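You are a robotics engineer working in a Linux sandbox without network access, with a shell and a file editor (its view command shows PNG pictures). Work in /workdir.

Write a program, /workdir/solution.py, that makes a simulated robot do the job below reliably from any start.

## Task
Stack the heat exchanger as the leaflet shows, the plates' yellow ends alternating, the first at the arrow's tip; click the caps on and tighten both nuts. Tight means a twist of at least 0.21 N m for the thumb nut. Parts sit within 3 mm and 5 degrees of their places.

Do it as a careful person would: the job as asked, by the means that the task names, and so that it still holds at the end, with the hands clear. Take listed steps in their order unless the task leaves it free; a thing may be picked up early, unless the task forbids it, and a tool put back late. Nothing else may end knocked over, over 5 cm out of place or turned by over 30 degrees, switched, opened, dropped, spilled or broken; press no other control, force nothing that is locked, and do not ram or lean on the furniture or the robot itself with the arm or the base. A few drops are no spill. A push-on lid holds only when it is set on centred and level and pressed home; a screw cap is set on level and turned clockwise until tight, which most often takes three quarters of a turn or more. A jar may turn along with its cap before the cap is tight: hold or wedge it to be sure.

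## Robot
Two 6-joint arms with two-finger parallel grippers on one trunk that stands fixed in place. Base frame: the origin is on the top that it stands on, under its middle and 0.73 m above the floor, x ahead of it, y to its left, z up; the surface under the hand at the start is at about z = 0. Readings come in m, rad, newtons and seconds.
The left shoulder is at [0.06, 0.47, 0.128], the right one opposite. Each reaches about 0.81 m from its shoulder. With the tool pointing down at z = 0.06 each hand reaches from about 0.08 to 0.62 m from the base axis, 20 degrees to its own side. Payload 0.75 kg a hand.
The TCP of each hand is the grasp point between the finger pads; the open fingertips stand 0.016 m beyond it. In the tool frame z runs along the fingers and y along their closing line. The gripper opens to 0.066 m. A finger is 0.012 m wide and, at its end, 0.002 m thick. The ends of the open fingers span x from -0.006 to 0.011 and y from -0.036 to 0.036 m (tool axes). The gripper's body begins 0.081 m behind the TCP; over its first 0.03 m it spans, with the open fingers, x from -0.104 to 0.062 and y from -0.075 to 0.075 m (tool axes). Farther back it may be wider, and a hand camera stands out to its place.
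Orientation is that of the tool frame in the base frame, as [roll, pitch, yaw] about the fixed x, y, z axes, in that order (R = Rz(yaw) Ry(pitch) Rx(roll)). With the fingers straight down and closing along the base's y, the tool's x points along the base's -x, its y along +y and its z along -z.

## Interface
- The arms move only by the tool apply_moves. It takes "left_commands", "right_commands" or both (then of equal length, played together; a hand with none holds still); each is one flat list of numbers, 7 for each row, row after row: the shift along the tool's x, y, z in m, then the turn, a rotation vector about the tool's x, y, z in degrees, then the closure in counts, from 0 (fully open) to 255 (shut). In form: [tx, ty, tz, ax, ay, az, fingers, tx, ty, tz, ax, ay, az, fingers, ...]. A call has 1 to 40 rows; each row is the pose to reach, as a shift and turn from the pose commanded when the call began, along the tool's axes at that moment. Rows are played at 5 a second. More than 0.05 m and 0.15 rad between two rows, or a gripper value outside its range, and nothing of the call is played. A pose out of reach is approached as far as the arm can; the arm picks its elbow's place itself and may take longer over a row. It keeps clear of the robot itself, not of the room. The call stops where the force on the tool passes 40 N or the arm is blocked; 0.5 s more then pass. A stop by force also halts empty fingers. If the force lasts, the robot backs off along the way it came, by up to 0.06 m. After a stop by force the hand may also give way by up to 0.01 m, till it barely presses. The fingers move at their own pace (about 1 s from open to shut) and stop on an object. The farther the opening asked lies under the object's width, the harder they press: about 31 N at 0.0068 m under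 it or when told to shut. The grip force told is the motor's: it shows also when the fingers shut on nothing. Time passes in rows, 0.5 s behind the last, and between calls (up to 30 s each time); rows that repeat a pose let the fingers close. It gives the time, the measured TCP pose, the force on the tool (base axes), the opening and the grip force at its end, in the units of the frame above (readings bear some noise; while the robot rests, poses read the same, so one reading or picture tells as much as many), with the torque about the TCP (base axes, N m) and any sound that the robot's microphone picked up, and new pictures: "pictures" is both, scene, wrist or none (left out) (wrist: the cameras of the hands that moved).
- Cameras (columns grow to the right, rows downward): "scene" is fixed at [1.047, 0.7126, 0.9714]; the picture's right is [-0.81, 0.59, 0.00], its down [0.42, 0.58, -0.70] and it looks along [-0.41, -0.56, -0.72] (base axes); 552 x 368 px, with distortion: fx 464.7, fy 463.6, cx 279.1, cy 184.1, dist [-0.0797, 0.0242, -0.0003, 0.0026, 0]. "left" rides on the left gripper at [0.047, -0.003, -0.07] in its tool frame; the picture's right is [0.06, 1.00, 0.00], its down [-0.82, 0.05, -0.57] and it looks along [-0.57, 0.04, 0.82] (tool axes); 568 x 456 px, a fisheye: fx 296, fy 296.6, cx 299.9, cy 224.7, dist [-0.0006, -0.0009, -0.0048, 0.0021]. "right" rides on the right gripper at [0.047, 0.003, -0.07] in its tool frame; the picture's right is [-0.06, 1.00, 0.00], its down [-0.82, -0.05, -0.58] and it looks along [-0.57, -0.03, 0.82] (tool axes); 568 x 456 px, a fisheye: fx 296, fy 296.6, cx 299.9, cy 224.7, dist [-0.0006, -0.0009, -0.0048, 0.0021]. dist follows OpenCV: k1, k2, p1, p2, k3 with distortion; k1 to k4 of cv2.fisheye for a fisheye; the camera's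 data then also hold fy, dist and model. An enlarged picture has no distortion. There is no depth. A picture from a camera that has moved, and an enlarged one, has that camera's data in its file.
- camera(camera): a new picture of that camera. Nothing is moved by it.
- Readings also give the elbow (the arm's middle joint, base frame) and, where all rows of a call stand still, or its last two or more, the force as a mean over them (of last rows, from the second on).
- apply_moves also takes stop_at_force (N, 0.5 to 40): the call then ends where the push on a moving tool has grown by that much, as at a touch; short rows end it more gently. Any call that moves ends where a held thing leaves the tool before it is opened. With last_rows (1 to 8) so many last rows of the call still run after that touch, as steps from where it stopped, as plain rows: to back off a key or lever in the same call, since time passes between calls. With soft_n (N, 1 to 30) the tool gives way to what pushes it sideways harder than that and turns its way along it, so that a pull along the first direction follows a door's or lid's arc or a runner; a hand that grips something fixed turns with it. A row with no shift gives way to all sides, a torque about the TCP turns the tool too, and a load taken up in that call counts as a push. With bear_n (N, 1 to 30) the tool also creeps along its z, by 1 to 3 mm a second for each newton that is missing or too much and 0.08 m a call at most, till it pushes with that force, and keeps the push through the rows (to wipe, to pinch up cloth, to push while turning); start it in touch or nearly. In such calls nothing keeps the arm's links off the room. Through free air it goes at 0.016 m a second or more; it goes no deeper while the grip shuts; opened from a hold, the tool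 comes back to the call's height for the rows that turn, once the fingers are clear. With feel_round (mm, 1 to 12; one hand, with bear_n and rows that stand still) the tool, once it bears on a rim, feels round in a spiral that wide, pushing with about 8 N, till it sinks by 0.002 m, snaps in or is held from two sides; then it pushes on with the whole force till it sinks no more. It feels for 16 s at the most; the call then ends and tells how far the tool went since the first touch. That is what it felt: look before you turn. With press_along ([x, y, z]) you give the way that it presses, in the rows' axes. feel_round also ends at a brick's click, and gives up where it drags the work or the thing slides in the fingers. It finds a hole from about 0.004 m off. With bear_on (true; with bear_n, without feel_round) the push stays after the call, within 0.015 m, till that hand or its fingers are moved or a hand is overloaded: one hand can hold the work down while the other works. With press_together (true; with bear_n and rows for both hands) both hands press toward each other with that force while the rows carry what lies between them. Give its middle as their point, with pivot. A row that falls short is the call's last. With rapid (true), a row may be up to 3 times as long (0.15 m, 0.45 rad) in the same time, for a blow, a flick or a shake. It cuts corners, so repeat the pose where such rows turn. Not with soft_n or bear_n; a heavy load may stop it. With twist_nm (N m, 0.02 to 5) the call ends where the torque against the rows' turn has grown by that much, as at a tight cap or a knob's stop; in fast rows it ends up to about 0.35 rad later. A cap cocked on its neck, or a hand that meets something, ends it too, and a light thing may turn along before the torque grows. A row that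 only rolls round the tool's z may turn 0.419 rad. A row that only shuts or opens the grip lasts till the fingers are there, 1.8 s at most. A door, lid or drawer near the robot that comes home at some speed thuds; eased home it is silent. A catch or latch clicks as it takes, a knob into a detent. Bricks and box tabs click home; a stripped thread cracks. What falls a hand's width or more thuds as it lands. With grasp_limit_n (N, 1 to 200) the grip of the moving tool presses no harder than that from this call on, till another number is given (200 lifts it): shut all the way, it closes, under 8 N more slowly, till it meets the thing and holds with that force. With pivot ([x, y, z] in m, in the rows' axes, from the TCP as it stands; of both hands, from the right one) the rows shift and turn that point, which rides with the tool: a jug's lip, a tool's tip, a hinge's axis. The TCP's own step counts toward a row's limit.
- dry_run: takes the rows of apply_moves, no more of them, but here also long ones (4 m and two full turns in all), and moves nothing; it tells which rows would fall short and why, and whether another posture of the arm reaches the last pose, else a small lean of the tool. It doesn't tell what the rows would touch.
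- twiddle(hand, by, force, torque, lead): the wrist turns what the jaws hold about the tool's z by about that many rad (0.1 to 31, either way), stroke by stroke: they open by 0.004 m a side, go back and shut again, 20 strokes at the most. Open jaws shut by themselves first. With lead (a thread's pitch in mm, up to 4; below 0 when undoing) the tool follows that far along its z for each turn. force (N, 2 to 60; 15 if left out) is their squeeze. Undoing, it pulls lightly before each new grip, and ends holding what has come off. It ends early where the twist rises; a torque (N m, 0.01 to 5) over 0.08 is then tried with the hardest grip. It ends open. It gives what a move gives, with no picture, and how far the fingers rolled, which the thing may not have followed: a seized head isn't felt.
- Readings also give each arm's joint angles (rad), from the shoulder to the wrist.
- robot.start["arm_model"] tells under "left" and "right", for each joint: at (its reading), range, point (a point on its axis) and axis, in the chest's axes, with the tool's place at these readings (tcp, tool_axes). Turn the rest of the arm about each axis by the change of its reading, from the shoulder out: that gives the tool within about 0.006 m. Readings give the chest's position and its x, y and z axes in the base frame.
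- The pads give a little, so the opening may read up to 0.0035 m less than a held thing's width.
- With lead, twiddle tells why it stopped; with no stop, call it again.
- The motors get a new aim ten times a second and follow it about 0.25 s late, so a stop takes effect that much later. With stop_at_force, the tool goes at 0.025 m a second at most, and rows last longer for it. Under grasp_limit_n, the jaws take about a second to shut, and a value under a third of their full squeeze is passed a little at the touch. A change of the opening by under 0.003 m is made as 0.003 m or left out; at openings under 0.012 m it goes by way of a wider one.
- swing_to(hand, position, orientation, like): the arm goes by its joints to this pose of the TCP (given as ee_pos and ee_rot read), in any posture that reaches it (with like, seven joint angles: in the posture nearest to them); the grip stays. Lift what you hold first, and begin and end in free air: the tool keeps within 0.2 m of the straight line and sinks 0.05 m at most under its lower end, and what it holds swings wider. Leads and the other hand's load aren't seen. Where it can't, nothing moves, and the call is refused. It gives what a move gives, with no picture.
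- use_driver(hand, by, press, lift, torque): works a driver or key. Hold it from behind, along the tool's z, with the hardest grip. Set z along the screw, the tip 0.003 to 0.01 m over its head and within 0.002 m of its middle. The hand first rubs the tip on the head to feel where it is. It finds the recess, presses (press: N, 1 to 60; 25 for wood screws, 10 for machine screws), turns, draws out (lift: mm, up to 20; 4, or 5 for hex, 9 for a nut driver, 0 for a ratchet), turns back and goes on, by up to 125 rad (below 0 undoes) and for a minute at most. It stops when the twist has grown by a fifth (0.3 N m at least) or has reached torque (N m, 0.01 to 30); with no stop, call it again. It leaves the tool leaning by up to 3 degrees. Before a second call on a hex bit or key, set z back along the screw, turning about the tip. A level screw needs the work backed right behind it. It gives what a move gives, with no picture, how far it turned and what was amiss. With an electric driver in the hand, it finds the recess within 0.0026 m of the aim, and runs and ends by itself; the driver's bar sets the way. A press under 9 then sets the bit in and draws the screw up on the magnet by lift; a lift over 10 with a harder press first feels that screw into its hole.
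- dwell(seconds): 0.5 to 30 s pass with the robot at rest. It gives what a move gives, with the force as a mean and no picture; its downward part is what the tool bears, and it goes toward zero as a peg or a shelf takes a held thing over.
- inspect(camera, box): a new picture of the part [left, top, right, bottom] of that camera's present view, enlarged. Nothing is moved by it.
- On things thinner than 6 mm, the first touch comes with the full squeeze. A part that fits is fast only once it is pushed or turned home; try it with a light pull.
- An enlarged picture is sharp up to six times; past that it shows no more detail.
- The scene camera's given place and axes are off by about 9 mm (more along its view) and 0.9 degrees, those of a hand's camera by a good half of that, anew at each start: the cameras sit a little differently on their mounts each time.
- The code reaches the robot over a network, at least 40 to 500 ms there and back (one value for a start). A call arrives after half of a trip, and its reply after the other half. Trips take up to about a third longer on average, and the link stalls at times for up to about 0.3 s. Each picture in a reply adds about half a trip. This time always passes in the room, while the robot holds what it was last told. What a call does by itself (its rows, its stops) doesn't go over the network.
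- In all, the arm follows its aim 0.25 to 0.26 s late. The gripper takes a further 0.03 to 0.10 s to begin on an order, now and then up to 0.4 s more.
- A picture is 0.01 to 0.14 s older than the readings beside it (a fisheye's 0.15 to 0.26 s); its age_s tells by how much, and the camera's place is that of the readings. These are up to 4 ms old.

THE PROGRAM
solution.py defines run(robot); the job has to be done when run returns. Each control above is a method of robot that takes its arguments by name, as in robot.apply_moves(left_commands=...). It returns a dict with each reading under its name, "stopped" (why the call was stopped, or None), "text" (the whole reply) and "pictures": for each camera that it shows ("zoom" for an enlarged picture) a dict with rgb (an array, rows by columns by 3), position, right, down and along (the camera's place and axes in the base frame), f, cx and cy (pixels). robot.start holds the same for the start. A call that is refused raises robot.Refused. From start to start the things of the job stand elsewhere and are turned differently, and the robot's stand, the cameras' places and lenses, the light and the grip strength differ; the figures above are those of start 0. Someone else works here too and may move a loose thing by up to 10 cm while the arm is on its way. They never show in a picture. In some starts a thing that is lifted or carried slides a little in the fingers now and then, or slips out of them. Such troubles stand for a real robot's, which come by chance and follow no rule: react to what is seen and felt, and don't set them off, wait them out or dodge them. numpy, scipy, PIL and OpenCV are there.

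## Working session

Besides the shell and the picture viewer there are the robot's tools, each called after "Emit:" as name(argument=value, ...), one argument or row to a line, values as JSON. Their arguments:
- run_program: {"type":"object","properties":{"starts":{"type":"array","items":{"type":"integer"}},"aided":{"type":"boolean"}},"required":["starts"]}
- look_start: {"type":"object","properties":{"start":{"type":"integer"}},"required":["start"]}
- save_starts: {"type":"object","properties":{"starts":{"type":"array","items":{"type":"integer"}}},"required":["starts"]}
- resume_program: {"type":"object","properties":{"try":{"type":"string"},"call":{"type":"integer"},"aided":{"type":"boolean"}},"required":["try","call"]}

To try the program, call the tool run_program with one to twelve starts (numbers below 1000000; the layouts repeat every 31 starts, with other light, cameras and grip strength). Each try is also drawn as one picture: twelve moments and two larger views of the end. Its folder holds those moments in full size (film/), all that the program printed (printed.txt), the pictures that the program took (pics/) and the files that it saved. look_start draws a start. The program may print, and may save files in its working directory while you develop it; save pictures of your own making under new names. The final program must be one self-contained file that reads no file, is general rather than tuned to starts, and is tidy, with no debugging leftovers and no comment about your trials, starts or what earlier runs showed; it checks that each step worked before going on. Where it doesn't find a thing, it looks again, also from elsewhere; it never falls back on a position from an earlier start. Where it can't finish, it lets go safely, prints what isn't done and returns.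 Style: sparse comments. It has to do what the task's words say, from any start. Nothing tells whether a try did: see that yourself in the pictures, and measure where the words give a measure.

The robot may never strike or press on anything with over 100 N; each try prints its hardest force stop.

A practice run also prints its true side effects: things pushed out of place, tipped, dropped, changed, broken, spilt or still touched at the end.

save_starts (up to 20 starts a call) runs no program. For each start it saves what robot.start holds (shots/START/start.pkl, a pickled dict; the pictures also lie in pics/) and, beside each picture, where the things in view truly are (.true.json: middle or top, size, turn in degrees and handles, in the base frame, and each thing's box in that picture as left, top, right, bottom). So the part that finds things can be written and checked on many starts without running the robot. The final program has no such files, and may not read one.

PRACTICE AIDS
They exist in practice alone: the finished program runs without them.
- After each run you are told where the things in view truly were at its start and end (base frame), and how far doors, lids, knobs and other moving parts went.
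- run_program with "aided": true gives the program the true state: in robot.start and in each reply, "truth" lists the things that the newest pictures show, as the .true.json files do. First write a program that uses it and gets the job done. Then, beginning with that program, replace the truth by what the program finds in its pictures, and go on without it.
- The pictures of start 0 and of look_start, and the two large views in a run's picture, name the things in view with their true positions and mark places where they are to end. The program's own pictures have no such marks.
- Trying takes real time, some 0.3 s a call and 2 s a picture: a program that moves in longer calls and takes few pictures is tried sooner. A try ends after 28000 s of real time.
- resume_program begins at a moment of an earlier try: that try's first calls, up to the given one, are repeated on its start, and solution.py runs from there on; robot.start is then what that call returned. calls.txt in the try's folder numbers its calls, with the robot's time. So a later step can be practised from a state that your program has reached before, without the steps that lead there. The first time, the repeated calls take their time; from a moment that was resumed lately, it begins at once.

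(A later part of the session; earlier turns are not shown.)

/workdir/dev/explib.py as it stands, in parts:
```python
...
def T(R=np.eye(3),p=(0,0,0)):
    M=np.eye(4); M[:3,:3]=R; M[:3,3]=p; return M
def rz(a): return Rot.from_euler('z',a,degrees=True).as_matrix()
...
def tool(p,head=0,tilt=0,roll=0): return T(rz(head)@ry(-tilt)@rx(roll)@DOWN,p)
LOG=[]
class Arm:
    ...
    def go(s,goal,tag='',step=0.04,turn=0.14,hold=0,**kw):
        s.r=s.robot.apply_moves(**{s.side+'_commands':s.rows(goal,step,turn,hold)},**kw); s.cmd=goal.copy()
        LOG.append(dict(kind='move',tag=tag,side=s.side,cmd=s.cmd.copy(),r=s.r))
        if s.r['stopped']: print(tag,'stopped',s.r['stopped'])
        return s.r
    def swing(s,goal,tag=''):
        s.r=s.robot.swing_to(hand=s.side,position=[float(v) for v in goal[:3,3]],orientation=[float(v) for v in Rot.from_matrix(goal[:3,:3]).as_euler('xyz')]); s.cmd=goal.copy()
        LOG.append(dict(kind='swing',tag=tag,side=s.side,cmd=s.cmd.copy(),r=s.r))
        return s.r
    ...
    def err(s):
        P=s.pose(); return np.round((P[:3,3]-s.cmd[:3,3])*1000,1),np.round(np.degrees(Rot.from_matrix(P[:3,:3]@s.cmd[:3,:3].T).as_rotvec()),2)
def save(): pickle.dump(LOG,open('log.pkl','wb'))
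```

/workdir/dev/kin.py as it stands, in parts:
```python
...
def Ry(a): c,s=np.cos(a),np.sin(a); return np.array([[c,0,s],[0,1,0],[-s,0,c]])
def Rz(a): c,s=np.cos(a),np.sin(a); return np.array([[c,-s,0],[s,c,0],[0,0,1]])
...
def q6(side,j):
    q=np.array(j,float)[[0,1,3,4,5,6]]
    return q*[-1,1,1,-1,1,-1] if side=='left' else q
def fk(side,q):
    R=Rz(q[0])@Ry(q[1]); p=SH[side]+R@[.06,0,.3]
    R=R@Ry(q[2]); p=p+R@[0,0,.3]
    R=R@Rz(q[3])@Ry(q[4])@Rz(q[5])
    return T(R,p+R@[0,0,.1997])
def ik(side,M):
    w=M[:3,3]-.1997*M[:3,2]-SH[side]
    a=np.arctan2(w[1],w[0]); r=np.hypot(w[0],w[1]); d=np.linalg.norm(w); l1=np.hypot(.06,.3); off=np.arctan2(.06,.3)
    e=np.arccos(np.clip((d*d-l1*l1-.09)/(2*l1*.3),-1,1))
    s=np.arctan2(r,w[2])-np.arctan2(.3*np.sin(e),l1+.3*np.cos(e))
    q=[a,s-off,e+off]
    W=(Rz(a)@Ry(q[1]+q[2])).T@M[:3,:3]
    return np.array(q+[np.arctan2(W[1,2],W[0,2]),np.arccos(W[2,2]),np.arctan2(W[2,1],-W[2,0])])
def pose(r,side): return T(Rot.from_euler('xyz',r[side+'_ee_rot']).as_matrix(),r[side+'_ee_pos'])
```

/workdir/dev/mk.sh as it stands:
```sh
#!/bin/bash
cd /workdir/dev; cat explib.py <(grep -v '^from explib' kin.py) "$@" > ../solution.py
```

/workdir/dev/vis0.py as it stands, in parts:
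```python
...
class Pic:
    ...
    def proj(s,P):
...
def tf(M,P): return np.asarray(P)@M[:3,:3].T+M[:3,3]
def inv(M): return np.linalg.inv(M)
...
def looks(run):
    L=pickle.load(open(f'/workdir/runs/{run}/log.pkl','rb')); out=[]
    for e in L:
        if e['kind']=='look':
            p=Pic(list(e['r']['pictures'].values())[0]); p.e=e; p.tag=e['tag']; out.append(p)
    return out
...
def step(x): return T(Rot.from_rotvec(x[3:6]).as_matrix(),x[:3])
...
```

```bash
cd /workdir/dev; ls ../runs; python3 -c "
import pickle,numpy as np,glob
from kin import *
np.set_printoptions(precision=1,suppress=True,linewidth=200)
import matplotlib; print(matplotlib.__version__)
" ; python3 -c "
import pickle,numpy as np,glob
from kin import *
np.set_printoptions(precision=1,suppress=True,linewidth=200)
for d in sorted(glob.glob('../runs/*'))[-2:-1]:
  L=pickle.load(open(d+'/log.pkl','rb'));q0=None
  for e in L:
    if e['kind']=='look' or e['tag'][:3] in ('nea','far'): continue
    s=e['side'];r=e['r'];P=pose(r,s)
    qc=ik(s,e['cmd']);qm=ik(s,P)
    if q0 is None:q0=qc
    print(e['tag'],(qc-q0)[[0,1]]*1000,(qm-q0)*1000,'q-cmd',(qm-qc)*1000)
"
```

```text
002_start1
004_start0
005_start3
006_start0
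007_start0
007_start5
a [0. 0.] [ 2.9 43.8 -5.   1.2  9.8 10. ] q-cmd [ 2.9 43.8 -5.   1.2  9.8 10. ]
st0 [1. 4.] [ 2.8 41.3  0.3 -0.2  2.1  4.6] q-cmd [ 1.8 37.3  2.3 -1.7  0.6  3.1]
st1 [2. 8.] [ 2.7 40.6  0.6 -0.   2.3  3.5] q-cmd [ 0.7 32.6  4.6 -3.  -0.7  0.5]
st2 [ 3. 12.] [ 2.6 40.   0.9  7.5  1.8  1.8] q-cmd [-0.4 28.   6.9  3.  -2.7 -2.7]
st3 [ 4. 16.] [ 3.4 39.9  0.8  5.9  3.9  3.1] q-cmd [-0.6 23.9  8.8 -0.1 -2.1 -2.9]
st4 [ 5. 20.] [ 3.5 39.4  0.5  5.9  4.7  3.2] q-cmd [-1.5 19.4 10.5 -1.6 -2.8 -4.3]
st5 [ 6. 24.] [ 3.2 40.3 -1.8 10.6  6.4  2.2] q-cmd [-2.8 16.3 10.2  1.6 -2.6 -6.8]
st6 [ 7. 28.] [ 3.5 40.7 -2.7 10.5  6.9  2.6] q-cmd [-3.5 12.7 11.3  0.  -3.6 -7.9]
st7 [ 8. 32.] [ 6.1 41.4 -6.2  9.4 13.4 14.2] q-cmd [-1.9  9.4  9.8 -2.6  1.4  2.2]
st8 [ 9. 36.] [ 6.  41.4 -6.8 11.5 13.3 12.5] q-cmd [-3.   5.4 11.2 -2.  -0.2 -1. ]
st9 [10. 40.] [ 7.2 41.9 -5.8 11.4 11.9 13.7] q-cmd [-2.8  1.9 14.2 -3.6 -3.1 -1.3]
st10 [11. 44.] [ 9.9 49.3 -9.4 12.6 14.1 15.2] q-cmd [-1.1  5.3 12.6 -3.9 -2.4 -1.3]
st11 [12. 48.] [11.  51.5 -9.4 12.8 12.9 16.3] q-cmd [-1.   3.5 14.6 -5.2 -5.1 -1.7]
st12 [13. 52.] [ 11.8  59.9 -16.7  20.1  20.7  15.8] q-cmd [-1.2  7.9  9.3  0.6  1.2 -3.7]
st13 [14. 56.] [ 11.7  64.  -19.7  20.9  21.5  15.5] q-cmd [-2.3  8.   8.3 -0.1  0.5 -5.5]
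st14 [13. 52.] [ 11.7  64.3 -20.8  21.   22.3  15.5] q-cmd [-1.3 12.3  5.2  1.5  2.8 -4. ]
st15 [12. 48.] [ 11.6  63.6 -20.   18.2  21.1  16.2] q-cmd [-0.4 15.6  4.   0.2  3.1 -1.8]
st16 [11. 44.] [ 12.   63.9 -20.7  16.1  16.9  17.2] q-cmd [ 1.  19.9  1.3 -0.4  0.4  0.7]
st17 [10. 40.] [ 11.6  64.3 -21.1  16.5  17.8  16.8] q-cmd [ 1.6 24.3 -1.1  1.5  2.8  1.8]
st18 [ 9. 36.] [ 11.   65.  -21.2  15.9  18.6  17.3] q-cmd [ 2.  29.  -3.2  2.4  5.1  3.8]
st19 [ 8. 32.] [  9.5  63.3 -17.8  15.5  16.   17.1] q-cmd [ 1.5 31.3 -1.8  3.5  4.   5.1]
st20 [ 7. 28.] [  7.3  63.6 -15.   15.3  15.    8.1] q-cmd [ 0.3 35.6 -1.   4.8  4.5 -2.4]
st21 [ 6. 24.] [  7.2  63.4 -14.8   7.6  14.8   7.6] q-cmd [ 1.2 39.4 -2.8 -1.4  5.8 -1.4]
st22 [ 5. 20.] [ 7.1 61.5 -9.9  7.6 11.7  7.7] q-cmd [ 2.1 41.5  0.1  0.1  4.2  0.2]
st23 [ 4. 16.] [ 5.1 60.  -8.4  7.3 10.8  6.8] q-cmd [ 1.1 44.  -0.4  1.3  4.8  0.8]
st24 [ 3. 12.] [ 3.9 48.8  2.7  5.4  0.8  5.3] q-cmd [ 0.9 36.8  8.7  0.9 -3.7  0.8]
st25 [2. 8.] [ 4.3 47.2  4.6  4.6 -1.4  5. ] q-cmd [ 2.3 39.2  8.6  1.6 -4.4  2. ]
st26 [1. 4.] [ 3.9 45.7  2.8  4.5  2.   6.4] q-cmd [ 2.9 41.7  4.8  3.   0.5  4.9]
st27 [ 0. -0.] [ 3.7 43.9  2.8 -0.4  2.5  6.9] q-cmd [ 3.7 43.9  2.8 -0.4  2.5  6.9]
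st28 [-1. -4.] [ 2.6 37.6  2.5 -3.8  0.7  6.6] q-cmd [ 3.6 41.6  0.5 -2.3  2.2  8.1]
st29 [-2. -8.] [ 1.4 33.8  4.7 -2.6 -0.3  5.9] q-cmd [ 3.4 41.8  0.7  0.4  2.7  8.9]
st30 [ -3. -12.] [-0.6 32.1  2.9 -6.5  1.3 -1.9] q-cmd [ 2.4 44.1 -3.1 -2.   5.8  2.6]
st31 [ -4. -16.] [-3.7 28.7  5.4 -5.2 -0.5 -3.4] q-cmd [ 0.3 44.7 -2.6  0.8  5.5  2.6]
st32 [ -5. -20.] [-3.2 18.3 13.6 -9.3 -8.6 -3.5] q-cmd [ 1.8 38.3  3.6 -1.8 -1.1  4. ]
st33 [ -6. -24.] [-4.  16.1 13.9 -7.6 -8.5 -4.9] q-cmd [ 2.  40.1  1.9  1.4  0.5  4.1]
st34 [ -5. -20.] [-3.  15.2 16.6 -9.7 -9.5 -3.2] q-cmd [ 2.  35.2  6.6 -2.2 -2.   4.3]
st35 [ -4. -16.] [-3.9 14.8 17.3 -8.4 -7.  -4.5] q-cmd [ 0.1 30.8  9.3 -2.4 -1.   1.5]
st36 [ -3. -12.] [-3.4 13.6 18.3 -9.2 -8.6 -3.7] q-cmd [-0.4 25.6 12.3 -4.7 -4.1  0.8]
st37 [-2. -8.] [-3.3 14.  16.  -1.8 -7.4 -4.3] q-cmd [-1.3 22.  12.   1.2 -4.4 -1.3]
st38 [-1. -4.] [-2.4 13.5 14.5 -3.1 -2.7 -3.1] q-cmd [-1.4 17.5 12.5 -1.6 -1.2 -1.6]
st39 [ 0. -0.] [-1.  14.3 10.3  2.4 -1.3 -1.8] q-cmd [-1.  14.3 10.3  2.4 -1.3 -1.8]
st40 [1. 4.] [-1.2 14.6  9.1  3.5 -0.9 -2.4] q-cmd [-2.2 10.6 11.1  2.  -2.4 -3.9]
st41 [2. 8.] [-0.8 13.9  9.8  5.4 -1.6 -2.7] q-cmd [-2.8  5.9 13.8  2.4 -4.6 -5.7]
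st42 [ 3. 12.] [ 0.2 14.7  8.3  5.2 -0.8 -1.7] q-cmd [-2.8  2.7 14.3  0.7 -5.3 -6.2]
st43 [ 4. 16.] [ 3.9 18.6  4.6  4.2  5.9  9.2] q-cmd [-0.1  2.6 12.6 -1.8 -0.1  3.2]
st44 [ 5. 20.] [ 5.  24.9  0.4  5.1  8.9 10.1] q-cmd [-0.   4.9 10.4 -2.4  1.4  2.6]
st45 [ 6. 24.] [ 5.1 25.4 -0.3  6.   8.7  9.9] q-cmd [-0.9  1.4 11.7 -3.  -0.3  0.9]
st46 [ 7. 28.] [ 6.1 34.3 -4.3  5.2  9.6  9.5] q-cmd [-0.9  6.3  9.7 -5.3 -0.9 -1. ]
st47 [ 8. 32.] [ 8.3 34.  -2.8  6.8  7.8 11.2] q-cmd [ 0.3  2.  13.2 -5.2 -4.2 -0.8]
st48 [ 9. 36.] [ 8.7 40.1 -4.5 14.9  9.7 12.1] q-cmd [-0.3  4.1 13.5  1.4 -3.8 -1.4]
st49 [10. 40.] [ 8.5 44.1 -7.8 14.1 14.9 12.2] q-cmd [-1.5  4.1 12.2 -0.9 -0.1 -2.8]
dwell [10. 40.] [  8.3  45.7 -11.6  15.1  16.7  11.6] q-cmd [-1.7  5.7  8.4  0.1  1.7 -3.4]
dwell [10. 40.] [  9.   46.6 -13.   15.   17.2  12.2] q-cmd [-1.   6.6  7.   0.   2.2 -2.8]
dwell [10. 40.] [  9.   47.1 -13.5  15.   17.1  12.2] q-cmd [-1.   7.1  6.5  0.   2.1 -2.8]Traceback (most recent call last):
  File "<string>", line 5, in <module>
    import matplotlib; print(matplotlib.__version__)
    ^^^^^^^^^^^^^^^^^
ModuleNotFoundError: No module named 'matplotlib'
```

```bash
cd /workdir/dev; cat > vis1.py <<'EOF'
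from vis0 import *
def line(a,b,gap=.002):
    a=np.array(a,float);b=np.array(b,float);L=np.linalg.norm(b-a);n=max(1,int(L/gap));t=(np.arange(n)+.5)/n;d=(b-a)/L
    return a+t[:,None]*(b-a),np.tile(d,(n,1)),np.tile([d[1],-d[0],0],(n,1))
def circle(c,r,n=24):
    a=np.arange(n)*2*np.pi/n;N=np.stack([np.cos(a),np.sin(a),0*a],1)
    return np.array(c)+r*N,np.stack([-N[:,1],N[:,0],0*a],1),N
def feats(parts):
    return dict(P=np.vstack([p[0][0] for p in parts]),D=np.vstack([p[0][1] for p in parts]),N=np.vstack([p[0][2] for p in parts]),h=np.concatenate([np.full(len(p[0][0]),p[1]) for p in parts]))
def plate():
    mm=1e-3;S=[]
    for s in (-1,1):
        S.append((line((s*53.9*mm,-22*mm,0),(s*53.9*mm,22*mm,0)),1.25*mm))
        S.append((line((-51*mm,s*24.7*mm,0),(51*mm,s*24.7*mm,0),.003),1.25*mm))
        for t in (-1,1): S.append((circle((s*37*mm,t*14*mm,0),7.75*mm),1*mm))
        for k in range(1,7):
            x=-19.2+7.5*k; S.append((line(((x-1.9)*mm,s*3*mm,0),((x-11.4)*mm,s*18*mm,0),.003),1*mm))
    return feats(S)
def place(F,M): return dict(P=tf(M,F['P']),D=F['D']@M[:3,:3].T,N=F['N']@M[:3,:3].T,h=F['h'])
def join(Fs): return {k:np.concatenate([f[k] for f in Fs]) for k in Fs[0]}
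def measure(pic,F,C,w):
    P=F['P'];u=pic.proj(tf(C,P));t=pic.proj(tf(C,P+1e-4*F['D']))-u;t/=np.linalg.norm(t,axis=1,keepdims=True)+1e-12;n=np.stack([-t[:,1],t[:,0]],1)
    h=np.maximum(np.abs(((pic.proj(tf(C,P+1e-4*F['N']))-u)*n).sum(1))*1e4*F['h'],.9)
    s=np.arange(-w,w+.01,.5)
    if not hasattr(pic,'g'): pic.g=cv2.GaussianBlur(pic.gray,(0,0),.6)
    def I(o):
        g=(u[:,None]+(s[None]+o[:,None])[...,None]*n[:,None]).astype(np.float32); return cv2.remap(pic.g,g[...,0],g[...,1],cv2.INTER_CUBIC)
    a=I(-h-.7)-I(-h+.7);b=I(h+.7)-I(h-.7);r=np.where((a>0)&(b>0),a+b,0)
    j=np.clip((r*np.exp(-.5*(s/w)**2)).argmax(1),1,len(s)-2);i=np.arange(len(P));y0,y1,y2=r[i,j-1],r[i,j],r[i,j+1]
    o=s[j]+np.clip(.25*(y0-y2)/np.minimum(y0-2*y1+y2,-1e-6),-.5,.5)
    H,W=pic.gray.shape
    ok=(np.minimum(a,b)[i,j]>8)&(u[:,0]>6)&(u[:,1]>6)&(u[:,0]<W-6)&(u[:,1]<H-6)&(tf(C,P)[:,2]>.01)
    return ok,u+o[:,None]*n,n
def fit(pics,F,C,ws=(5,4,3,2,1.5,1.5)):
    for w in ws:
        obs=[(p,)+measure(p,F,C,w*max(1,p.f/400)) for p in pics]
        f=lambda x:np.concatenate([((p.proj(tf(step(x)@C,F['P'][ok]))-q[ok])*n[ok]).sum(1) for p,ok,q,n in obs])
        r=least_squares(f,np.zeros(6),x_scale=.01,loss='cauchy',f_scale=w/5); C=step(r.x)@C
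    return C,np.median(np.abs(r.fun)),int((np.abs(r.fun)<.5).sum())
from explib import rz
PL=[(.415,-.13,0),(.415,-.213,0),(.415,-.296,180),(.415,-.379,0),(.415,.19,180),(.415,.273,0),(.415,.356,180),(.415,.439,180),(.58,-.07,-90)]
ALL=join([place(plate(),T(rz(a),(x,y,.025))) for x,y,a in PL])
def truecam(p,C0=None,pics=None):
    C0=inv(p.T) if C0 is None else C0;best=None
    for d in [(0,0)]+[(a,b) for r in (1,2) for a in range(-r,r+1) for b in range(-r,r+1) if max(abs(a),abs(b))==r]:
        c=fit([p],ALL,step(np.array([0,0,0,d[0]*.025,d[1]*.025,0]))@C0)
        if best is None or c[2]>best[2]:best=c
        if c[2]>400 and c[1]<.14:break
    if pics: best=fit(pics,ALL,best[0],(2,1.5,1.5))
    return best
EOF
python3 -c "
from vis1 import *
np.set_printoptions(precision=2,suppress=True,linewidth=200)
P=looks('006_start0');C=pickle.load(open('/tmp/C0.pkl','rb'))
for off in (0,.5):
  for p in P[:2]:
    p.cx-=off;p.cy-=off
    c,e,n=fit([p],ALL,C);E=inv(c);print(off,e,n,E[:3,3]*1000,np.degrees(Rot.from_matrix(E[:3,:3]@p.T[:3,:3].T).as_rotvec()))
"
```

```text
0 0.1397422213129861 912 [ 358.1  -192.64  210.69] [ 0.73 -1.23  0.03]
0 0.10169368526065198 429 [ 357.81 -192.99  210.45] [ 0.72 -1.24  0.03]
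0.5 0.13809823051445352 912 [ 358.05 -192.69  210.64] [ 0.66 -1.14 -0.02]
0.5 0.09736039945505544 430 [ 357.85 -193.01  210.41] [ 0.7  -1.19  0.01]
```

```bash
cd /workdir/dev; cat > a2.py <<'EOF'
from vis1 import *
from kin import *
import sys
np.set_printoptions(precision=2,suppress=True,linewidth=200)
for run in sys.argv[1:]:
    P=looks(run);out=[];E=np.eye(4)
    for p in P:
        c,e,n=truecam(p,inv(p.T@E))
        good=n>250
        if good:E=inv(p.T)@inv(c)
        W=inv(c);s=p.e['side']
        out.append(dict(tag=p.tag,true=W,read=p.T,q=q6(s,p.e['last'][s+'_joint angles']),tcp=pose(p.e['last'],s),cmd=p.e['cmd'],n=n,e=e,side=s))
        print(run[-2:],p.tag,'%.2f'%e,n,(W[:3,3]-p.T[:3,3])*1000,np.degrees(Rot.from_matrix(W[:3,:3]@p.T[:3,:3].T).as_rotvec()))
    pickle.dump(out,open(f'/tmp/{run}.pkl','wb'))
EOF
python3 a2.py 007_start0 > /tmp/a.txt & python3 a2.py 007_start5 > /tmp/b.txt; wait; paste /tmp/a.txt /tmp/b.txt | cut -c1-170
```

```text
t0 st1 0.14 436 [-3.1   4.09 -2.51] [ 0.85 -1.01  0.21]	t5 st1 0.13 470 [-13.48   6.96   2.78] [ 0.34 -2.86  0.63]
t0 st3 0.12 432 [-10.63   4.03  -2.76] [ 0.88 -1.11  0.23]	t5 st3 0.13 473 [-13.54   6.87   2.51] [ 0.33 -2.86  0.64]
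t0 st5 0.14 427 [-10.62   3.94  -2.8 ] [ 0.85 -1.08  0.21]	t5 st5 0.14 473 [-13.22   7.02   2.57] [ 0.35 -2.82  0.65]
t0 st7 0.13 439 [-10.76   3.8   -2.64] [ 0.82 -1.06  0.21]	t5 st7 0.13 466 [-13.21   7.19   2.65] [ 0.34 -2.84  0.65]
t0 st9 0.13 900 [ 4.24  3.9  -2.74] [ 0.82 -1.    0.23]	t5 st9 0.13 470 [-13.59   7.09   2.24] [ 0.35 -2.88  0.65]
t0 st11 0.13 912 [ 4.39  3.96 -2.93] [ 0.83 -0.99  0.21]	t5 st11 0.12 896 [-6.04  7.09  2.35] [ 0.34 -2.81  0.68]
t0 st13 0.12 917 [ 4.2   4.01 -2.78] [ 0.81 -1.01  0.21]	t5 st13 0.12 901 [-5.81  6.92  2.32] [ 0.32 -2.81  0.67]
t0 st15 0.12 915 [ 4.2   4.06 -2.8 ] [ 0.8  -1.02  0.21]	t5 st15 0.12 900 [-5.83  6.93  2.31] [ 0.32 -2.81  0.67]
t0 st17 0.12 900 [ 4.37  4.16 -2.87] [ 0.81 -0.99  0.22]	t5 st17 0.12 901 [-5.81  6.98  2.42] [ 0.33 -2.78  0.68]
t0 st19 0.12 895 [ 4.56  4.19 -2.66] [ 0.81 -1.    0.21]	t5 st19 0.12 893 [-5.91  7.28  2.53] [ 0.31 -2.83  0.68]
t0 st21 0.12 901 [ 4.27  4.03 -2.76] [ 0.78 -1.01  0.23]	t5 st21 0.12 897 [-5.8   7.11  2.35] [ 0.33 -2.83  0.68]
t0 st23 0.13 901 [ 4.76  3.89 -2.73] [ 0.8  -1.02  0.25]	t5 st23 0.12 898 [-5.88  7.06  2.52] [ 0.28 -2.81  0.72]
t0 st25 0.12 899 [ 4.35  3.93 -2.77] [ 0.82 -1.    0.24]	t5 st25 0.13 902 [-6.05  7.38  2.34] [ 0.31 -2.8   0.74]
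t0 st27 0.13 893 [ 4.46  4.07 -2.47] [ 0.81 -1.02  0.25]	t5 st27 0.13 880 [-5.92  6.96  2.37] [ 0.32 -2.81  0.72]
t0 st29 0.13 895 [ 4.45  4.02 -2.43] [ 0.8  -1.    0.26]	t5 st29 0.12 882 [-5.88  6.85  2.5 ] [ 0.29 -2.8   0.72]
t0 st31 0.13 880 [ 4.33  3.91 -2.56] [ 0.8  -1.02  0.24]	t5 st31 0.12 861 [-5.87  7.04  2.91] [ 0.29 -2.83  0.7 ]
t0 st33 0.13 877 [ 4.61  4.04 -2.19] [ 0.81 -1.02  0.25]	t5 st33 0.12 860 [-5.81  7.27  2.51] [ 0.29 -2.81  0.72]
t0 st35 0.13 878 [ 4.44  4.21 -2.49] [ 0.8  -1.01  0.24]	t5 st35 0.12 871 [-5.69  7.05  2.42] [ 0.3  -2.82  0.71]
t0 st37 0.12 896 [ 4.55  3.99 -2.45] [ 0.79 -1.01  0.23]	t5 st37 0.13 871 [-5.69  7.05  2.48] [ 0.3  -2.83  0.71]
t0 st39 0.12 893 [ 4.39  3.99 -2.49] [ 0.83 -1.01  0.25]	t5 st39 0.12 879 [-5.89  6.83  2.52] [ 0.32 -2.81  0.72]
t0 st41 0.13 895 [ 4.49  3.96 -2.38] [ 0.84 -0.99  0.25]	t5 st41 0.12 881 [-5.85  6.78  2.5 ] [ 0.3  -2.79  0.69]
t0 st43 0.12 908 [ 4.4   4.08 -2.45] [ 0.8  -1.01  0.23]	t5 st43 0.12 883 [-5.87  6.95  2.42] [ 0.32 -2.79  0.66]
t0 st45 0.13 904 [ 4.47  4.28 -2.51] [ 0.82 -1.    0.24]	t5 st45 0.12 880 [-5.75  7.01  2.78] [ 0.39 -2.89  0.76]
t0 st47 0.13 899 [ 4.56  3.83 -2.57] [ 0.82 -1.    0.23]	t5 st47 0.12 885 [-5.77  6.97  2.38] [ 0.33 -2.8   0.66]
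t0 st49 0.13 913 [ 4.44  4.03 -2.9 ] [ 0.79 -0.99  0.22]	t5 st49 0.12 887 [-5.83  6.94  2.35] [ 0.34 -2.79  0.69]
t0 near0 0.13 852 [ 4.51  3.88 -2.33] [ 0.81 -1.04  0.33]	t5 near0 0.13 846 [-5.84  7.35  2.69] [ 0.32 -2.78  0.91]
t0 near1 0.12 705 [ 4.65  3.96 -2.04] [ 0.82 -1.    0.28]	t5 near1 0.12 724 [-5.87  6.79  2.47] [ 0.34 -2.77  0.67]
t0 near2 0.12 819 [ 4.46  3.79 -2.42] [ 0.75 -1.1   0.24]	t5 near2 0.12 800 [-5.55  7.12  2.59] [ 0.17 -2.91  0.68]
t0 near3 0.12 950 [ 4.45  4.14 -2.32] [ 0.87 -0.98  0.23]	t5 near3 0.11 906 [-5.95  6.87  2.63] [ 0.44 -2.8   0.69]
t0 near4 0.12 994 [ 4.59  4.3  -2.36] [ 0.82 -1.01  0.24]	t5 near4 0.11 963 [-5.41  7.32  3.02] [ 0.4  -2.86  0.76]
t0 near5 0.12 823 [ 4.27  3.98 -2.12] [ 0.84 -0.98  0.2 ]	t5 near5 0.11 835 [-6.11  7.09  2.48] [ 0.39 -2.86  0.51]
t0 near6 0.12 779 [ 4.7   4.18 -2.31] [ 0.77 -1.04  0.27]	t5 near6 0.13 807 [-5.72  6.92  2.72] [ 0.31 -2.78  0.75]
t0 near7 0.13 934 [ 4.56  3.99 -2.74] [ 0.78 -1.    0.18]	t5 near7 0.12 902 [-5.37  7.01  1.96] [ 0.28 -2.84  0.58]
t0 near8 0.12 909 [ 4.33  3.83 -2.69] [ 0.77 -1.04  0.21]	t5 near8 0.12 892 [-5.86  6.99  2.46] [ 0.27 -2.78  0.7 ]
t0 near9 0.13 795 [ 4.28  4.05 -2.31] [ 0.79 -1.06  0.29]	t5 near9 0.12 770 [-5.72  7.06  2.65] [ 0.25 -2.82  0.69]
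t0 near10 0.12 892 [ 4.45  3.45 -2.8 ] [ 0.74 -1.09  0.19]	t5 near10 0.11 849 [-5.61  6.96  2.41] [ 0.16 -2.92  0.52]
t0 near11 0.12 1005 [ 4.83  3.98 -2.89] [ 0.86 -1.21  0.22]	t5 near11 0.12 967 [-5.4   7.22  2.55] [ 0.29 -2.87  0.6 ]
t0 near12 0.12 892 [ 4.31  4.03 -2.59] [ 0.75 -0.99  0.24]	t5 near12 0.13 906 [-5.67  7.64  3.61] [ 0.42 -2.74  0.73]
t0 near13 0.12 921 [ 4.35  3.99 -3.03] [ 0.75 -1.06  0.14]	t5 near13 0.12 896 [-5.51  6.89  1.61] [ 0.14 -2.88  0.49]
t0 near14 0.12 779 [ 4.58  4.28 -2.36] [ 0.84 -0.96  0.23]	t5 near14 0.12 748 [-6.03  6.85  2.96] [ 0.38 -2.73  0.58]
t0 near15 0.12 849 [ 4.42  4.32 -2.71] [ 0.83 -1.02  0.19]	t5 near15 0.12 851 [-5.74  6.93  2.51] [ 0.38 -2.84  0.59]
t0 far0 0.15 628 [ 4.68  1.86 -3.09] [ 0.61 -1.23  0.18]	t5 far0 0.13 622 [-4.79  7.87  2.1 ] [-0.29 -3.    0.69]
t0 far1 0.20 842 [ 1.4   6.48 -5.43] [ 0.01 -1.35 -0.27]	t5 far1 0.13 777 [-5.89  7.51  1.61] [-0.57 -2.81 -0.39]
t0 far2 0.26 555 [-0.72  6.63 -3.84] [ 0.41 -0.85 -0.21]	t5 far2 0.19 585 [-4.15  2.93  2.47] [-0.41 -2.06 -0.21]
t0 far3 0.13 914 [-3.99  5.93 -2.09] [-0.62 -1.17 -0.02]	t5 far3 0.13 915 [-1.78  2.78  4.45] [-1.61 -2.02 -0.09]
t0 far4 0.20 900 [ 0.98  6.56 -2.87] [ 0.04 -0.75 -0.02]	t5 far4 0.18 842 [-3.71  1.79  3.38] [-0.79 -1.81  0.3 ]
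t0 far5 0.13 491 [-4.28  2.27 -5.98] [ 0.28 -1.17 -0.29]	t5 far5 0.13 472 [-11.32   7.26  -0.04] [-1.02 -2.83 -0.23]
t0 far6 0.14 694 [ 1.98 -1.17 -5.72] [ 0.01 -1.41 -0.32]	t5 far6 0.15 685 [-2.23  6.08  0.16] [-1.85 -2.59 -0.08]
t0 far7 0.12 698 [-2.22 -2.92 -1.93] [ 0.57 -1.87  0.29]	t5 far7 0.12 669 [-1.34  8.42  1.71] [-0.87 -3.13  0.33]
t0 far8 0.12 460 [-2.41  2.08 -4.02] [ 0.53 -1.04  0.05]	t5 far8 0.15 861 [-4.48  7.75  1.49] [-0.42 -3.11  0.45]
t0 far9 0.14 912 [ 2.59  5.47 -5.16] [ 0.43 -1.01 -0.04]	t5 far9 0.13 868 [-5.46  7.31  1.93] [ 0.02 -2.79  0.32]
t0 far10 0.22 810 [-0.35  8.57 -2.13] [-0.35 -1.19  0.03]	t5 far10 0.21 781 [-4.04  3.55  3.72] [-0.17 -2.17  0.38]
t0 far11 0.15 730 [-4.1   6.1  -1.53] [-0.37 -1.24 -0.22]	t5 far11 0.15 725 [-2.66  1.24  3.93] [-1.06 -2.1  -0.19]
t0 far12 0.15 889 [-0.96  7.28 -3.68] [-0.02 -1.2   0.1 ]	t5 far12 0.20 805 [-4.22  4.77  4.03] [ 0.08 -2.26  0.45]
t0 far13 0.14 790 [ 3.86  1.98 -4.69] [ 0.14 -1.23 -0.12]	t5 far13 0.13 780 [-4.13  6.58  1.41] [-1.32 -2.78  0.08]
t0 far14 0.14 652 [ 2.11 -1.89 -3.17] [ 0.75 -1.69  0.27]	t5 far14 0.15 662 [-2.82  7.5   1.74] [-0.4  -3.09  0.97]
t0 far15 0.12 715 [-1.81 -2.89 -2.03] [ 0.48 -1.88  0.09]	t5 far15 0.11 693 [-1.36  8.46  2.02] [-0.89 -3.19  0.28]
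t0 far16 0.12 404 [-2.81  2.14 -2.02] [ 0.61 -1.21  0.27]	t5 far16 0.12 404 [-12.25   7.11   2.7 ] [-0.28 -2.72  0.77]
t0 far17 0.25 616 [ 1.15  4.11 -3.62] [ 0.56 -1.77  0.08]	t5 far17 0.30 614 [-8.35  2.52  0.96] [ 0.05 -3.49  0.41]
t0 far18 0.12 681 [-0.8   7.68 -4.37] [ 0.08 -0.95 -0.03]	t5 far18 0.12 661 [-5.6   6.46  3.99] [-0.26 -2.52  0.06]
t0 far19 0.13 770 [-4.22  6.22 -2.27] [-0.43 -1.15 -0.13]	t5 far19 0.13 819 [-2.37  3.03  3.97] [-1.22 -2.08 -0.25]
t0 far20 0.20 955 [ 0.18  6.7  -4.05] [-0.06 -0.79 -0.03]	t5 far20 0.20 861 [-3.29  3.04  3.3 ] [-0.81 -1.95  0.28]
t0 far21 0.13 481 [-2.86  1.75 -5.25] [ 0.37 -1.03  0.23]	t5 far21 0.16 882 [-4.65  7.01  1.08] [-0.53 -3.02  0.4 ]
t0 far22 0.15 887 [ 2.3  -0.93 -4.95] [ 0.36 -1.46 -0.24]	t5 far22 0.15 848 [-3.25  6.12  1.18] [-1.23 -2.82  0.02]
t0 far23 0.13 450 [-1.38 -2.84 -1.31] [ 0.24 -2.    0.49]	t5 far23 0.13 441 [-1.94  8.17  3.76] [-1.08 -3.35  1.02]
```

```bash
cd /workdir/dev; cat > a3.py <<'EOF'
from vis1 import *
from kin import *
np.set_printoptions(precision=2,suppress=True,linewidth=200)
for run in ['007_start0','007_start5']:
    O=pickle.load(open(f'/tmp/{run}.pkl','rb'))
    Ms=np.array([inv(o['tcp'])@o['read'] for o in O]); M=np.median(Ms,0); u,_,v=np.linalg.svd(M[:3,:3]); M[:3,:3]=u@v
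    print(np.array2string(M,precision=5), Ms.std(0)[:3,3]*1000)
    O=[o for o in O if o['n']>560 and o['e']<.23 and (o['tag'][:2]!='st' or int(o['tag'][2:])%8==1)]
    Q=[ik('right',o['read']@inv(M)) for o in O]
    def grav(q):
        r1=np.sin(q[1]+.197)*.306; r2=np.sin(q[1]+q[2])*.3; F=fk('right',q); z=F[:3,2]; ax=(Rz(q[0])@Ry(q[1]+q[2])); a4=ax[:,2]; a5=ax@Rz(q[3])[:,1]; g=np.array([0,0,-1.]); r3=z@[np.cos(q[0]),np.sin(q[0]),0]*.1
        return np.array([0,2.2*r1+1.3*r2+.8*r3,1.3*r2+.8*r3,np.cross(z,g)@a4*.1,np.cross(z,g)@a5*.1,0])
    def model(x,q): return step(x[18:24])@fk('right',q+x[:6]+x[12:18]*grav(q))@M@step(x[6:12])
    for name,free in [('cam',range(6,12)),('off+cam',range(12)),('+comp',range(18)),('+base',range(24))]:
        free=list(free)
        def full(y): x=np.zeros(24);x[free]=y;return x
        def res(y):
            x=full(y);r=[]
            for o,q in zip(O,Q):
                D=inv(model(x,q)@inv(M))@o['true']@inv(M); r+=[D[:3,3]*1000,Rot.from_matrix(D[:3,:3]).as_rotvec()*100]
            return np.concatenate(r+[y*3])
        s=least_squares(res,np.zeros(len(free)),loss='soft_l1',f_scale=.3); r=s.fun[:-len(free)].reshape(-1,6)
        print(name,'rms',np.sqrt((r**2).mean(0)),'med',np.median(np.abs(r),0)); print('   ',full(s.x)*1000)
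EOF
python3 a3.py
```

```text
[[-0.06003 -0.81723 -0.57317  0.04806]
 [ 0.9982  -0.04908 -0.03457  0.00271]
 [ 0.00012 -0.57422  0.8187  -0.07052]
 [ 0.       0.       0.       1.     ]] [0.4  0.44 0.24]
cam rms [1.47 2.05 0.81 1.31 1.5  0.25] med [0.39 0.44 0.35 0.14 0.22 0.13]
    [  0.     0.     0.     0.     0.     0.     2.38   2.15   5.69 -19.07   7.47   3.35   0.     0.     0.     0.     0.     0.     0.     0.     0.     0.     0.     0.  ]
off+cam rms [0.37 0.29 0.34 0.15 0.18 0.09] med [0.19 0.17 0.17 0.04 0.04 0.02]
    [  8.58  -7.88   9.97 -11.21 -24.73   4.77   0.14   2.21   5.74   3.8    3.02   7.95   0.     0.     0.     0.     0.     0.     0.     0.     0.     0.     0.     0.  ]
+comp rms [0.31 0.22 0.24 0.17 0.23 0.09] med [0.2  0.16 0.11 0.05 0.05 0.02]
    [  8.48 -13.33  21.4  -10.87 -23.53   4.62   0.07   1.86   6.09   3.84   2.53   7.43   0.     6.92 -32.3  106.07  -2.26   0.     0.     0.     0.     0.     0.     0.  ]
+base rms [0.25 0.22 0.21 0.17 0.17 0.09] med [0.16 0.11 0.1  0.05 0.06 0.02]
    [  2.88  -6.16   2.06 -13.07 -19.26   2.66  -0.18   2.8    4.79   3.87   4.29   6.28   0.     3.19  -6.17  -0.21  -2.33  -0.    -3.5    1.28  -1.22   1.45   1.97   1.32]
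[[-0.05912 -0.81629 -0.57461  0.04751]
 [ 0.99825 -0.04848 -0.03383  0.00205]
 [-0.00025 -0.57561  0.81773 -0.07047]
 [ 0.       0.       0.       1.     ]] [0.42 0.43 0.18]
cam rms [2.39 3.7  1.72 2.08 3.25 0.82] med [0.48 1.02 0.68 0.29 0.26 0.36]
    [  0.     0.     0.     0.     0.     0.     7.86  -0.92  -3.88 -47.25  -0.43 -12.26   0.     0.     0.     0.     0.     0.     0.     0.     0.     0.     0.     0.  ]
off+cam rms [0.52 0.63 0.59 0.17 0.19 0.1 ] med [0.26 0.21 0.28 0.1  0.08 0.04]
    [ 23.63 -10.92  13.67 -36.17 -34.36  11.63   2.83   0.3   -3.42  -5.49  -2.02  12.64   0.     0.     0.     0.     0.     0.     0.     0.     0.     0.     0.     0.  ]
+comp rms [0.4  0.39 0.35 0.24 0.22 0.12] med [0.18 0.19 0.15 0.17 0.08 0.08]
    [ 23.82 -21.66  37.45 -35.32 -31.46  11.47   2.57  -0.37  -2.49  -5.76  -3.09  11.69   0.    12.93 -65.89 221.78 -15.43   0.     0.     0.     0.     0.     0.     0.  ]
+base rms [0.25 0.24 0.32 0.13 0.16 0.09] med [0.15 0.13 0.14 0.07 0.08 0.04]
    [  8.91  -6.76  -4.51 -39.13 -31.11   6.68   1.97   0.9   -4.18  -5.97   1.04   8.79  -0.     1.37   5.36  32.35   4.65  -0.    -9.49   2.    -0.22  -1.61   8.47   4.57]
```

```bash
cd /workdir; cat > dev/e3.py <<'EOF'
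def run(robot):
    R=Arm(robot,'right')
    R.swing(tool((0.42,-0.10,0.17),90,15),'a')
    q0=ik('right',R.cmd); q=q0.copy()
    rng=np.random.default_rng(1)
    for k in range(90):
        q=q0+rng.uniform(-1,1,6)*np.array([15,40,25,25,25,25])*1e-3
        R.go(fk('right',q),'rnd',hold=1)
        if k%3==0:
            R.r=robot.dwell(seconds=1); LOG.append(dict(kind='move',tag='dwell',side='right',cmd=R.cmd.copy(),r=R.r))
    for k in range(30):
        d=np.zeros(6); d[3:]=rng.uniform(-4,4,3)*1e-3
        a=q0+d; b=a+np.array([0,0,0,25,25,25])*1e-3
        rows=R.rows(fk('right',b),hold=1)+R.rows(fk('right',a),hold=1)
        R.r=robot.apply_moves(right_commands=rows); R.cmd=fk('right',a); LOG.append(dict(kind='move',tag='ob',side='right',cmd=R.cmd.copy(),r=R.r))
    for k in range(30):
        d=rng.uniform(-4,4,6)*1e-3
        a=q0+d; b=a+np.array([12,-55,-25,25,25,25])*1e-3
        rows=R.rows(fk('right',b),hold=1)+R.rows(fk('right',a),hold=1)
        R.r=robot.apply_moves(right_commands=rows); R.cmd=fk('right',a); LOG.append(dict(kind='move',tag='all',side='right',cmd=R.cmd.copy(),r=R.r))
    for k in range(30):
        d=rng.uniform(-4,4,6)*1e-3
        a=q0+d; v=np.array([12,-55,-25,25,25,25])*1e-3
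        rows=sum([R.rows(fk('right',a+v*f)) for f in (1,1,.6,.35,.15,0,0)],[])
        R.r=robot.apply_moves(right_commands=rows); R.cmd=fk('right',a); LOG.append(dict(kind='move',tag='ease',side='right',cmd=R.cmd.copy(),r=R.r))
    save()
EOF
dev/mk.sh e3.py
cat > dev/a4.py <<'EOF'
import pickle,numpy as np,glob,sys
from kin import *
np.set_printoptions(precision=1,suppress=True,linewidth=200)
for d in sys.argv[1:]:
    L=pickle.load(open('../runs/'+d+'/log.pkl','rb'))
    tag=np.array([e['tag'] for e in L]);qc=np.array([ik('right',e['cmd']) for e in L])*1e3;qm=np.array([q6('right',e['r']['right_joint angles']) for e in L])*1e3
    pm=np.array([e['r']['right_ee_pos'] for e in L])*1e3;pc=np.array([e['cmd'][:3,3] for e in L])*1e3
    print(d)
    i=np.where(tag=='rnd')[0]
    for j in range(6):
        want=qc[i,j]-qm[i-1,j];err=qm[i,j]-qc[i,j];o=np.argsort(want)
        print(' j',j,' '.join('%d:%.1f(%.1f)'%(want[b].mean(),err[b].mean(),err[b].std()) for b in np.array_split(o,9)))
    i=np.where(tag=='dwell')[0];print(' creep',(qm[i]-qm[i-1]).std(0),(pm[i]-pm[i-1]).std(0))
    for t in ('ob','all','ease'):
        i=np.where(tag==t)[0][1:];print(' ',t,(qm[i]-qc[i]).mean(0),(qm[i]-qc[i]).std(0),'pos sd',(pm[i]-pc[i]).std(0))
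EOF
```

```text
(no output)
```

Emit:
run_program(
  starts=[0,5,9],
)

```text
start 0: the program ran to its end; ended at 308 s after 211 calls; force stops 0; side effects: none; picture: runs/008_start0/film.png
truly, at the start (base frame, m): chevron plate middle [0.415, -0.13, 0.023], turned 180.0 degrees; chevron plate middle [0.415, -0.213, 0.023], turned 180.0 degrees; chevron plate middle [0.415, -0.296, 0.023], turned 0.0 degrees; chevron plate middle [0.415, -0.379, 0.023], turned 180.0 degrees; chevron plate middle [0.415, 0.19, 0.023], turned 0.0 degrees; chevron plate middle [0.415, 0.273, 0.023], turned 180.0 degrees; chevron plate middle [0.415, 0.356, 0.023], turned 0.0 degrees; chevron plate middle [0.415, 0.439, 0.023], turned 0.0 degrees; chevron plate middle [0.58, -0.07, 0.023], turned 90.0 degrees; cover plate middle [0.58, 0.13, 0.033], turned 90.0 degrees; spacer sleeve middle [0.555, -0.21, 0.025], turned 90.0 degrees; spacer sleeve middle [0.555, -0.265, 0.025], turned 90.0 degrees; thumb nut middle [0.555, -0.325, 0.019], turned 90.0 degrees; thumb nut middle [0.617, -0.325, 0.019], turned 90.0 degrees; port cap middle [0.55, 0.27, 0.021], turned 90.0 degrees; port cap middle [0.55, 0.325, 0.021], turned 90.0 degrees
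truly, at the end (base frame, m): chevron plate middle [0.415, -0.13, 0.023], turned 180.0 degrees; chevron plate middle [0.415, -0.213, 0.023], turned 180.0 degrees; chevron plate middle [0.415, -0.296, 0.023], turned 0.0 degrees; chevron plate middle [0.415, -0.379, 0.023], turned 180.0 degrees; chevron plate middle [0.415, 0.19, 0.023], turned 0.0 degrees; chevron plate middle [0.415, 0.273, 0.023], turned 180.0 degrees; chevron plate middle [0.415, 0.356, 0.023], turned 0.0 degrees; chevron plate middle [0.415, 0.439, 0.023], turned 0.0 degrees; chevron plate middle [0.58, -0.07, 0.023], turned 90.0 degrees; cover plate middle [0.58, 0.13, 0.033], turned 90.0 degrees; spacer sleeve middle [0.555, -0.21, 0.025], turned 90.0 degrees; spacer sleeve middle [0.555, -0.265, 0.025], turned 90.0 degrees; thumb nut middle [0.555, -0.325, 0.019], turned 90.0 degrees; thumb nut middle [0.617, -0.325, 0.019], turned 90.0 degrees; port cap middle [0.55, 0.27, 0.021], turned 90.0 degrees; port cap middle [0.55, 0.325, 0.021], turned 90.0 degrees

start 5: the program ran to its end; ended at 282 s after 211 calls; force stops 0; side effects: none; picture: runs/008_start5/film.png
truly, at the start (base frame, m): chevron plate middle [0.415, -0.13, 0.023], turned 180.0 degrees; chevron plate middle [0.415, -0.213, 0.023], turned 180.0 degrees; chevron plate middle [0.415, -0.296, 0.023], turned 0.0 degrees; chevron plate middle [0.415, -0.379, 0.023], turned 180.0 degrees; chevron plate middle [0.415, 0.19, 0.023], turned 0.0 degrees; chevron plate middle [0.415, 0.273, 0.023], turned 180.0 degrees; chevron plate middle [0.415, 0.356, 0.023], turned 0.0 degrees; chevron plate middle [0.415, 0.439, 0.023], turned 0.0 degrees; chevron plate middle [0.58, -0.07, 0.023], turned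 90.0 degrees; cover plate middle [0.58, 0.13, 0.033], turned 90.0 degrees; spacer sleeve middle [0.555, -0.21, 0.025], turned 90.0 degrees; spacer sleeve middle [0.555, -0.265, 0.025], turned 90.0 degrees; thumb nut middle [0.555, -0.325, 0.019], turned 90.0 degrees; thumb nut middle [0.617, -0.325, 0.019], turned 90.0 degrees; port cap middle [0.55, 0.27, 0.021], turned 90.0 degrees; port cap middle [0.55, 0.325, 0.021], turned 90.0 degrees
truly, at the end (base frame, m): chevron plate middle [0.415, -0.13, 0.023], turned 180.0 degrees; chevron plate middle [0.415, -0.213, 0.023], turned 180.0 degrees; chevron plate middle [0.415, -0.296, 0.023], turned 0.0 degrees; chevron plate middle [0.415, -0.379, 0.023], turned 180.0 degrees; chevron plate middle [0.415, 0.19, 0.023], turned 0.0 degrees; chevron plate middle [0.415, 0.273, 0.023], turned 180.0 degrees; chevron plate middle [0.415, 0.356, 0.023], turned 0.0 degrees; chevron plate middle [0.415, 0.439, 0.023], turned 0.0 degrees; chevron plate middle [0.58, -0.07, 0.023], turned 90.0 degrees; cover plate middle [0.58, 0.13, 0.033], turned 90.0 degrees; spacer sleeve middle [0.555, -0.21, 0.025], turned 90.0 degrees; spacer sleeve middle [0.555, -0.265, 0.025], turned 90.0 degrees; thumb nut middle [0.555, -0.325, 0.019], turned 90.0 degrees; thumb nut middle [0.617, -0.325, 0.019], turned 90.0 degrees; port cap middle [0.55, 0.27, 0.021], turned 90.0 degrees; port cap middle [0.55, 0.325, 0.021], turned 90.0 degrees

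start 9: the program ran to its end; ended at 296 s after 211 calls; force stops 0; side effects: none; picture: runs/008_start9/film.png
truly, at the start (base frame, m): chevron plate middle [0.415, -0.13, 0.023], turned 180.0 degrees; chevron plate middle [0.415, -0.213, 0.023], turned 180.0 degrees; chevron plate middle [0.415, -0.296, 0.023], turned 0.0 degrees; chevron plate middle [0.415, -0.379, 0.023], turned 180.0 degrees; chevron plate middle [0.415, 0.19, 0.023], turned 0.0 degrees; chevron plate middle [0.415, 0.273, 0.023], turned 180.0 degrees; chevron plate middle [0.415, 0.356, 0.023], turned 0.0 degrees; chevron plate middle [0.415, 0.439, 0.023], turned 0.0 degrees; chevron plate middle [0.58, -0.07, 0.023], turned 90.0 degrees; cover plate middle [0.58, 0.13, 0.033], turned 90.0 degrees; spacer sleeve middle [0.555, -0.21, 0.025], turned 90.0 degrees; spacer sleeve middle [0.555, -0.265, 0.025], turned 90.0 degrees; thumb nut middle [0.555, -0.325, 0.019], turned 90.0 degrees; thumb nut middle [0.617, -0.325, 0.019], turned 90.0 degrees; port cap middle [0.55, 0.27, 0.021], turned 90.0 degrees; port cap middle [0.55, 0.325, 0.021], turned 90.0 degrees
truly, at the end (base frame, m): chevron plate middle [0.415, -0.13, 0.023], turned 180.0 degrees; chevron plate middle [0.415, -0.213, 0.023], turned 180.0 degrees; chevron plate middle [0.415, -0.296, 0.023], turned 0.0 degrees; chevron plate middle [0.415, -0.379, 0.023], turned 180.0 degrees; chevron plate middle [0.415, 0.19, 0.023], turned 0.0 degrees; chevron plate middle [0.415, 0.273, 0.023], turned 180.0 degrees; chevron plate middle [0.415, 0.356, 0.023], turned 0.0 degrees; chevron plate middle [0.415, 0.439, 0.023], turned 0.0 degrees; chevron plate middle [0.58, -0.07, 0.023], turned 90.0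 degrees; cover plate middle [0.58, 0.13, 0.033], turned 90.0 degrees; spacer sleeve middle [0.555, -0.21, 0.025], turned 90.0 degrees; spacer sleeve middle [0.555, -0.265, 0.025], turned 90.0 degrees; thumb nut middle [0.555, -0.325, 0.019], turned 90.0 degrees; thumb nut middle [0.617, -0.325, 0.019], turned 90.0 degrees; port cap middle [0.55, 0.27, 0.021], turned 90.0 degrees; port cap middle [0.55, 0.325, 0.021], turned 90.0 degrees
```

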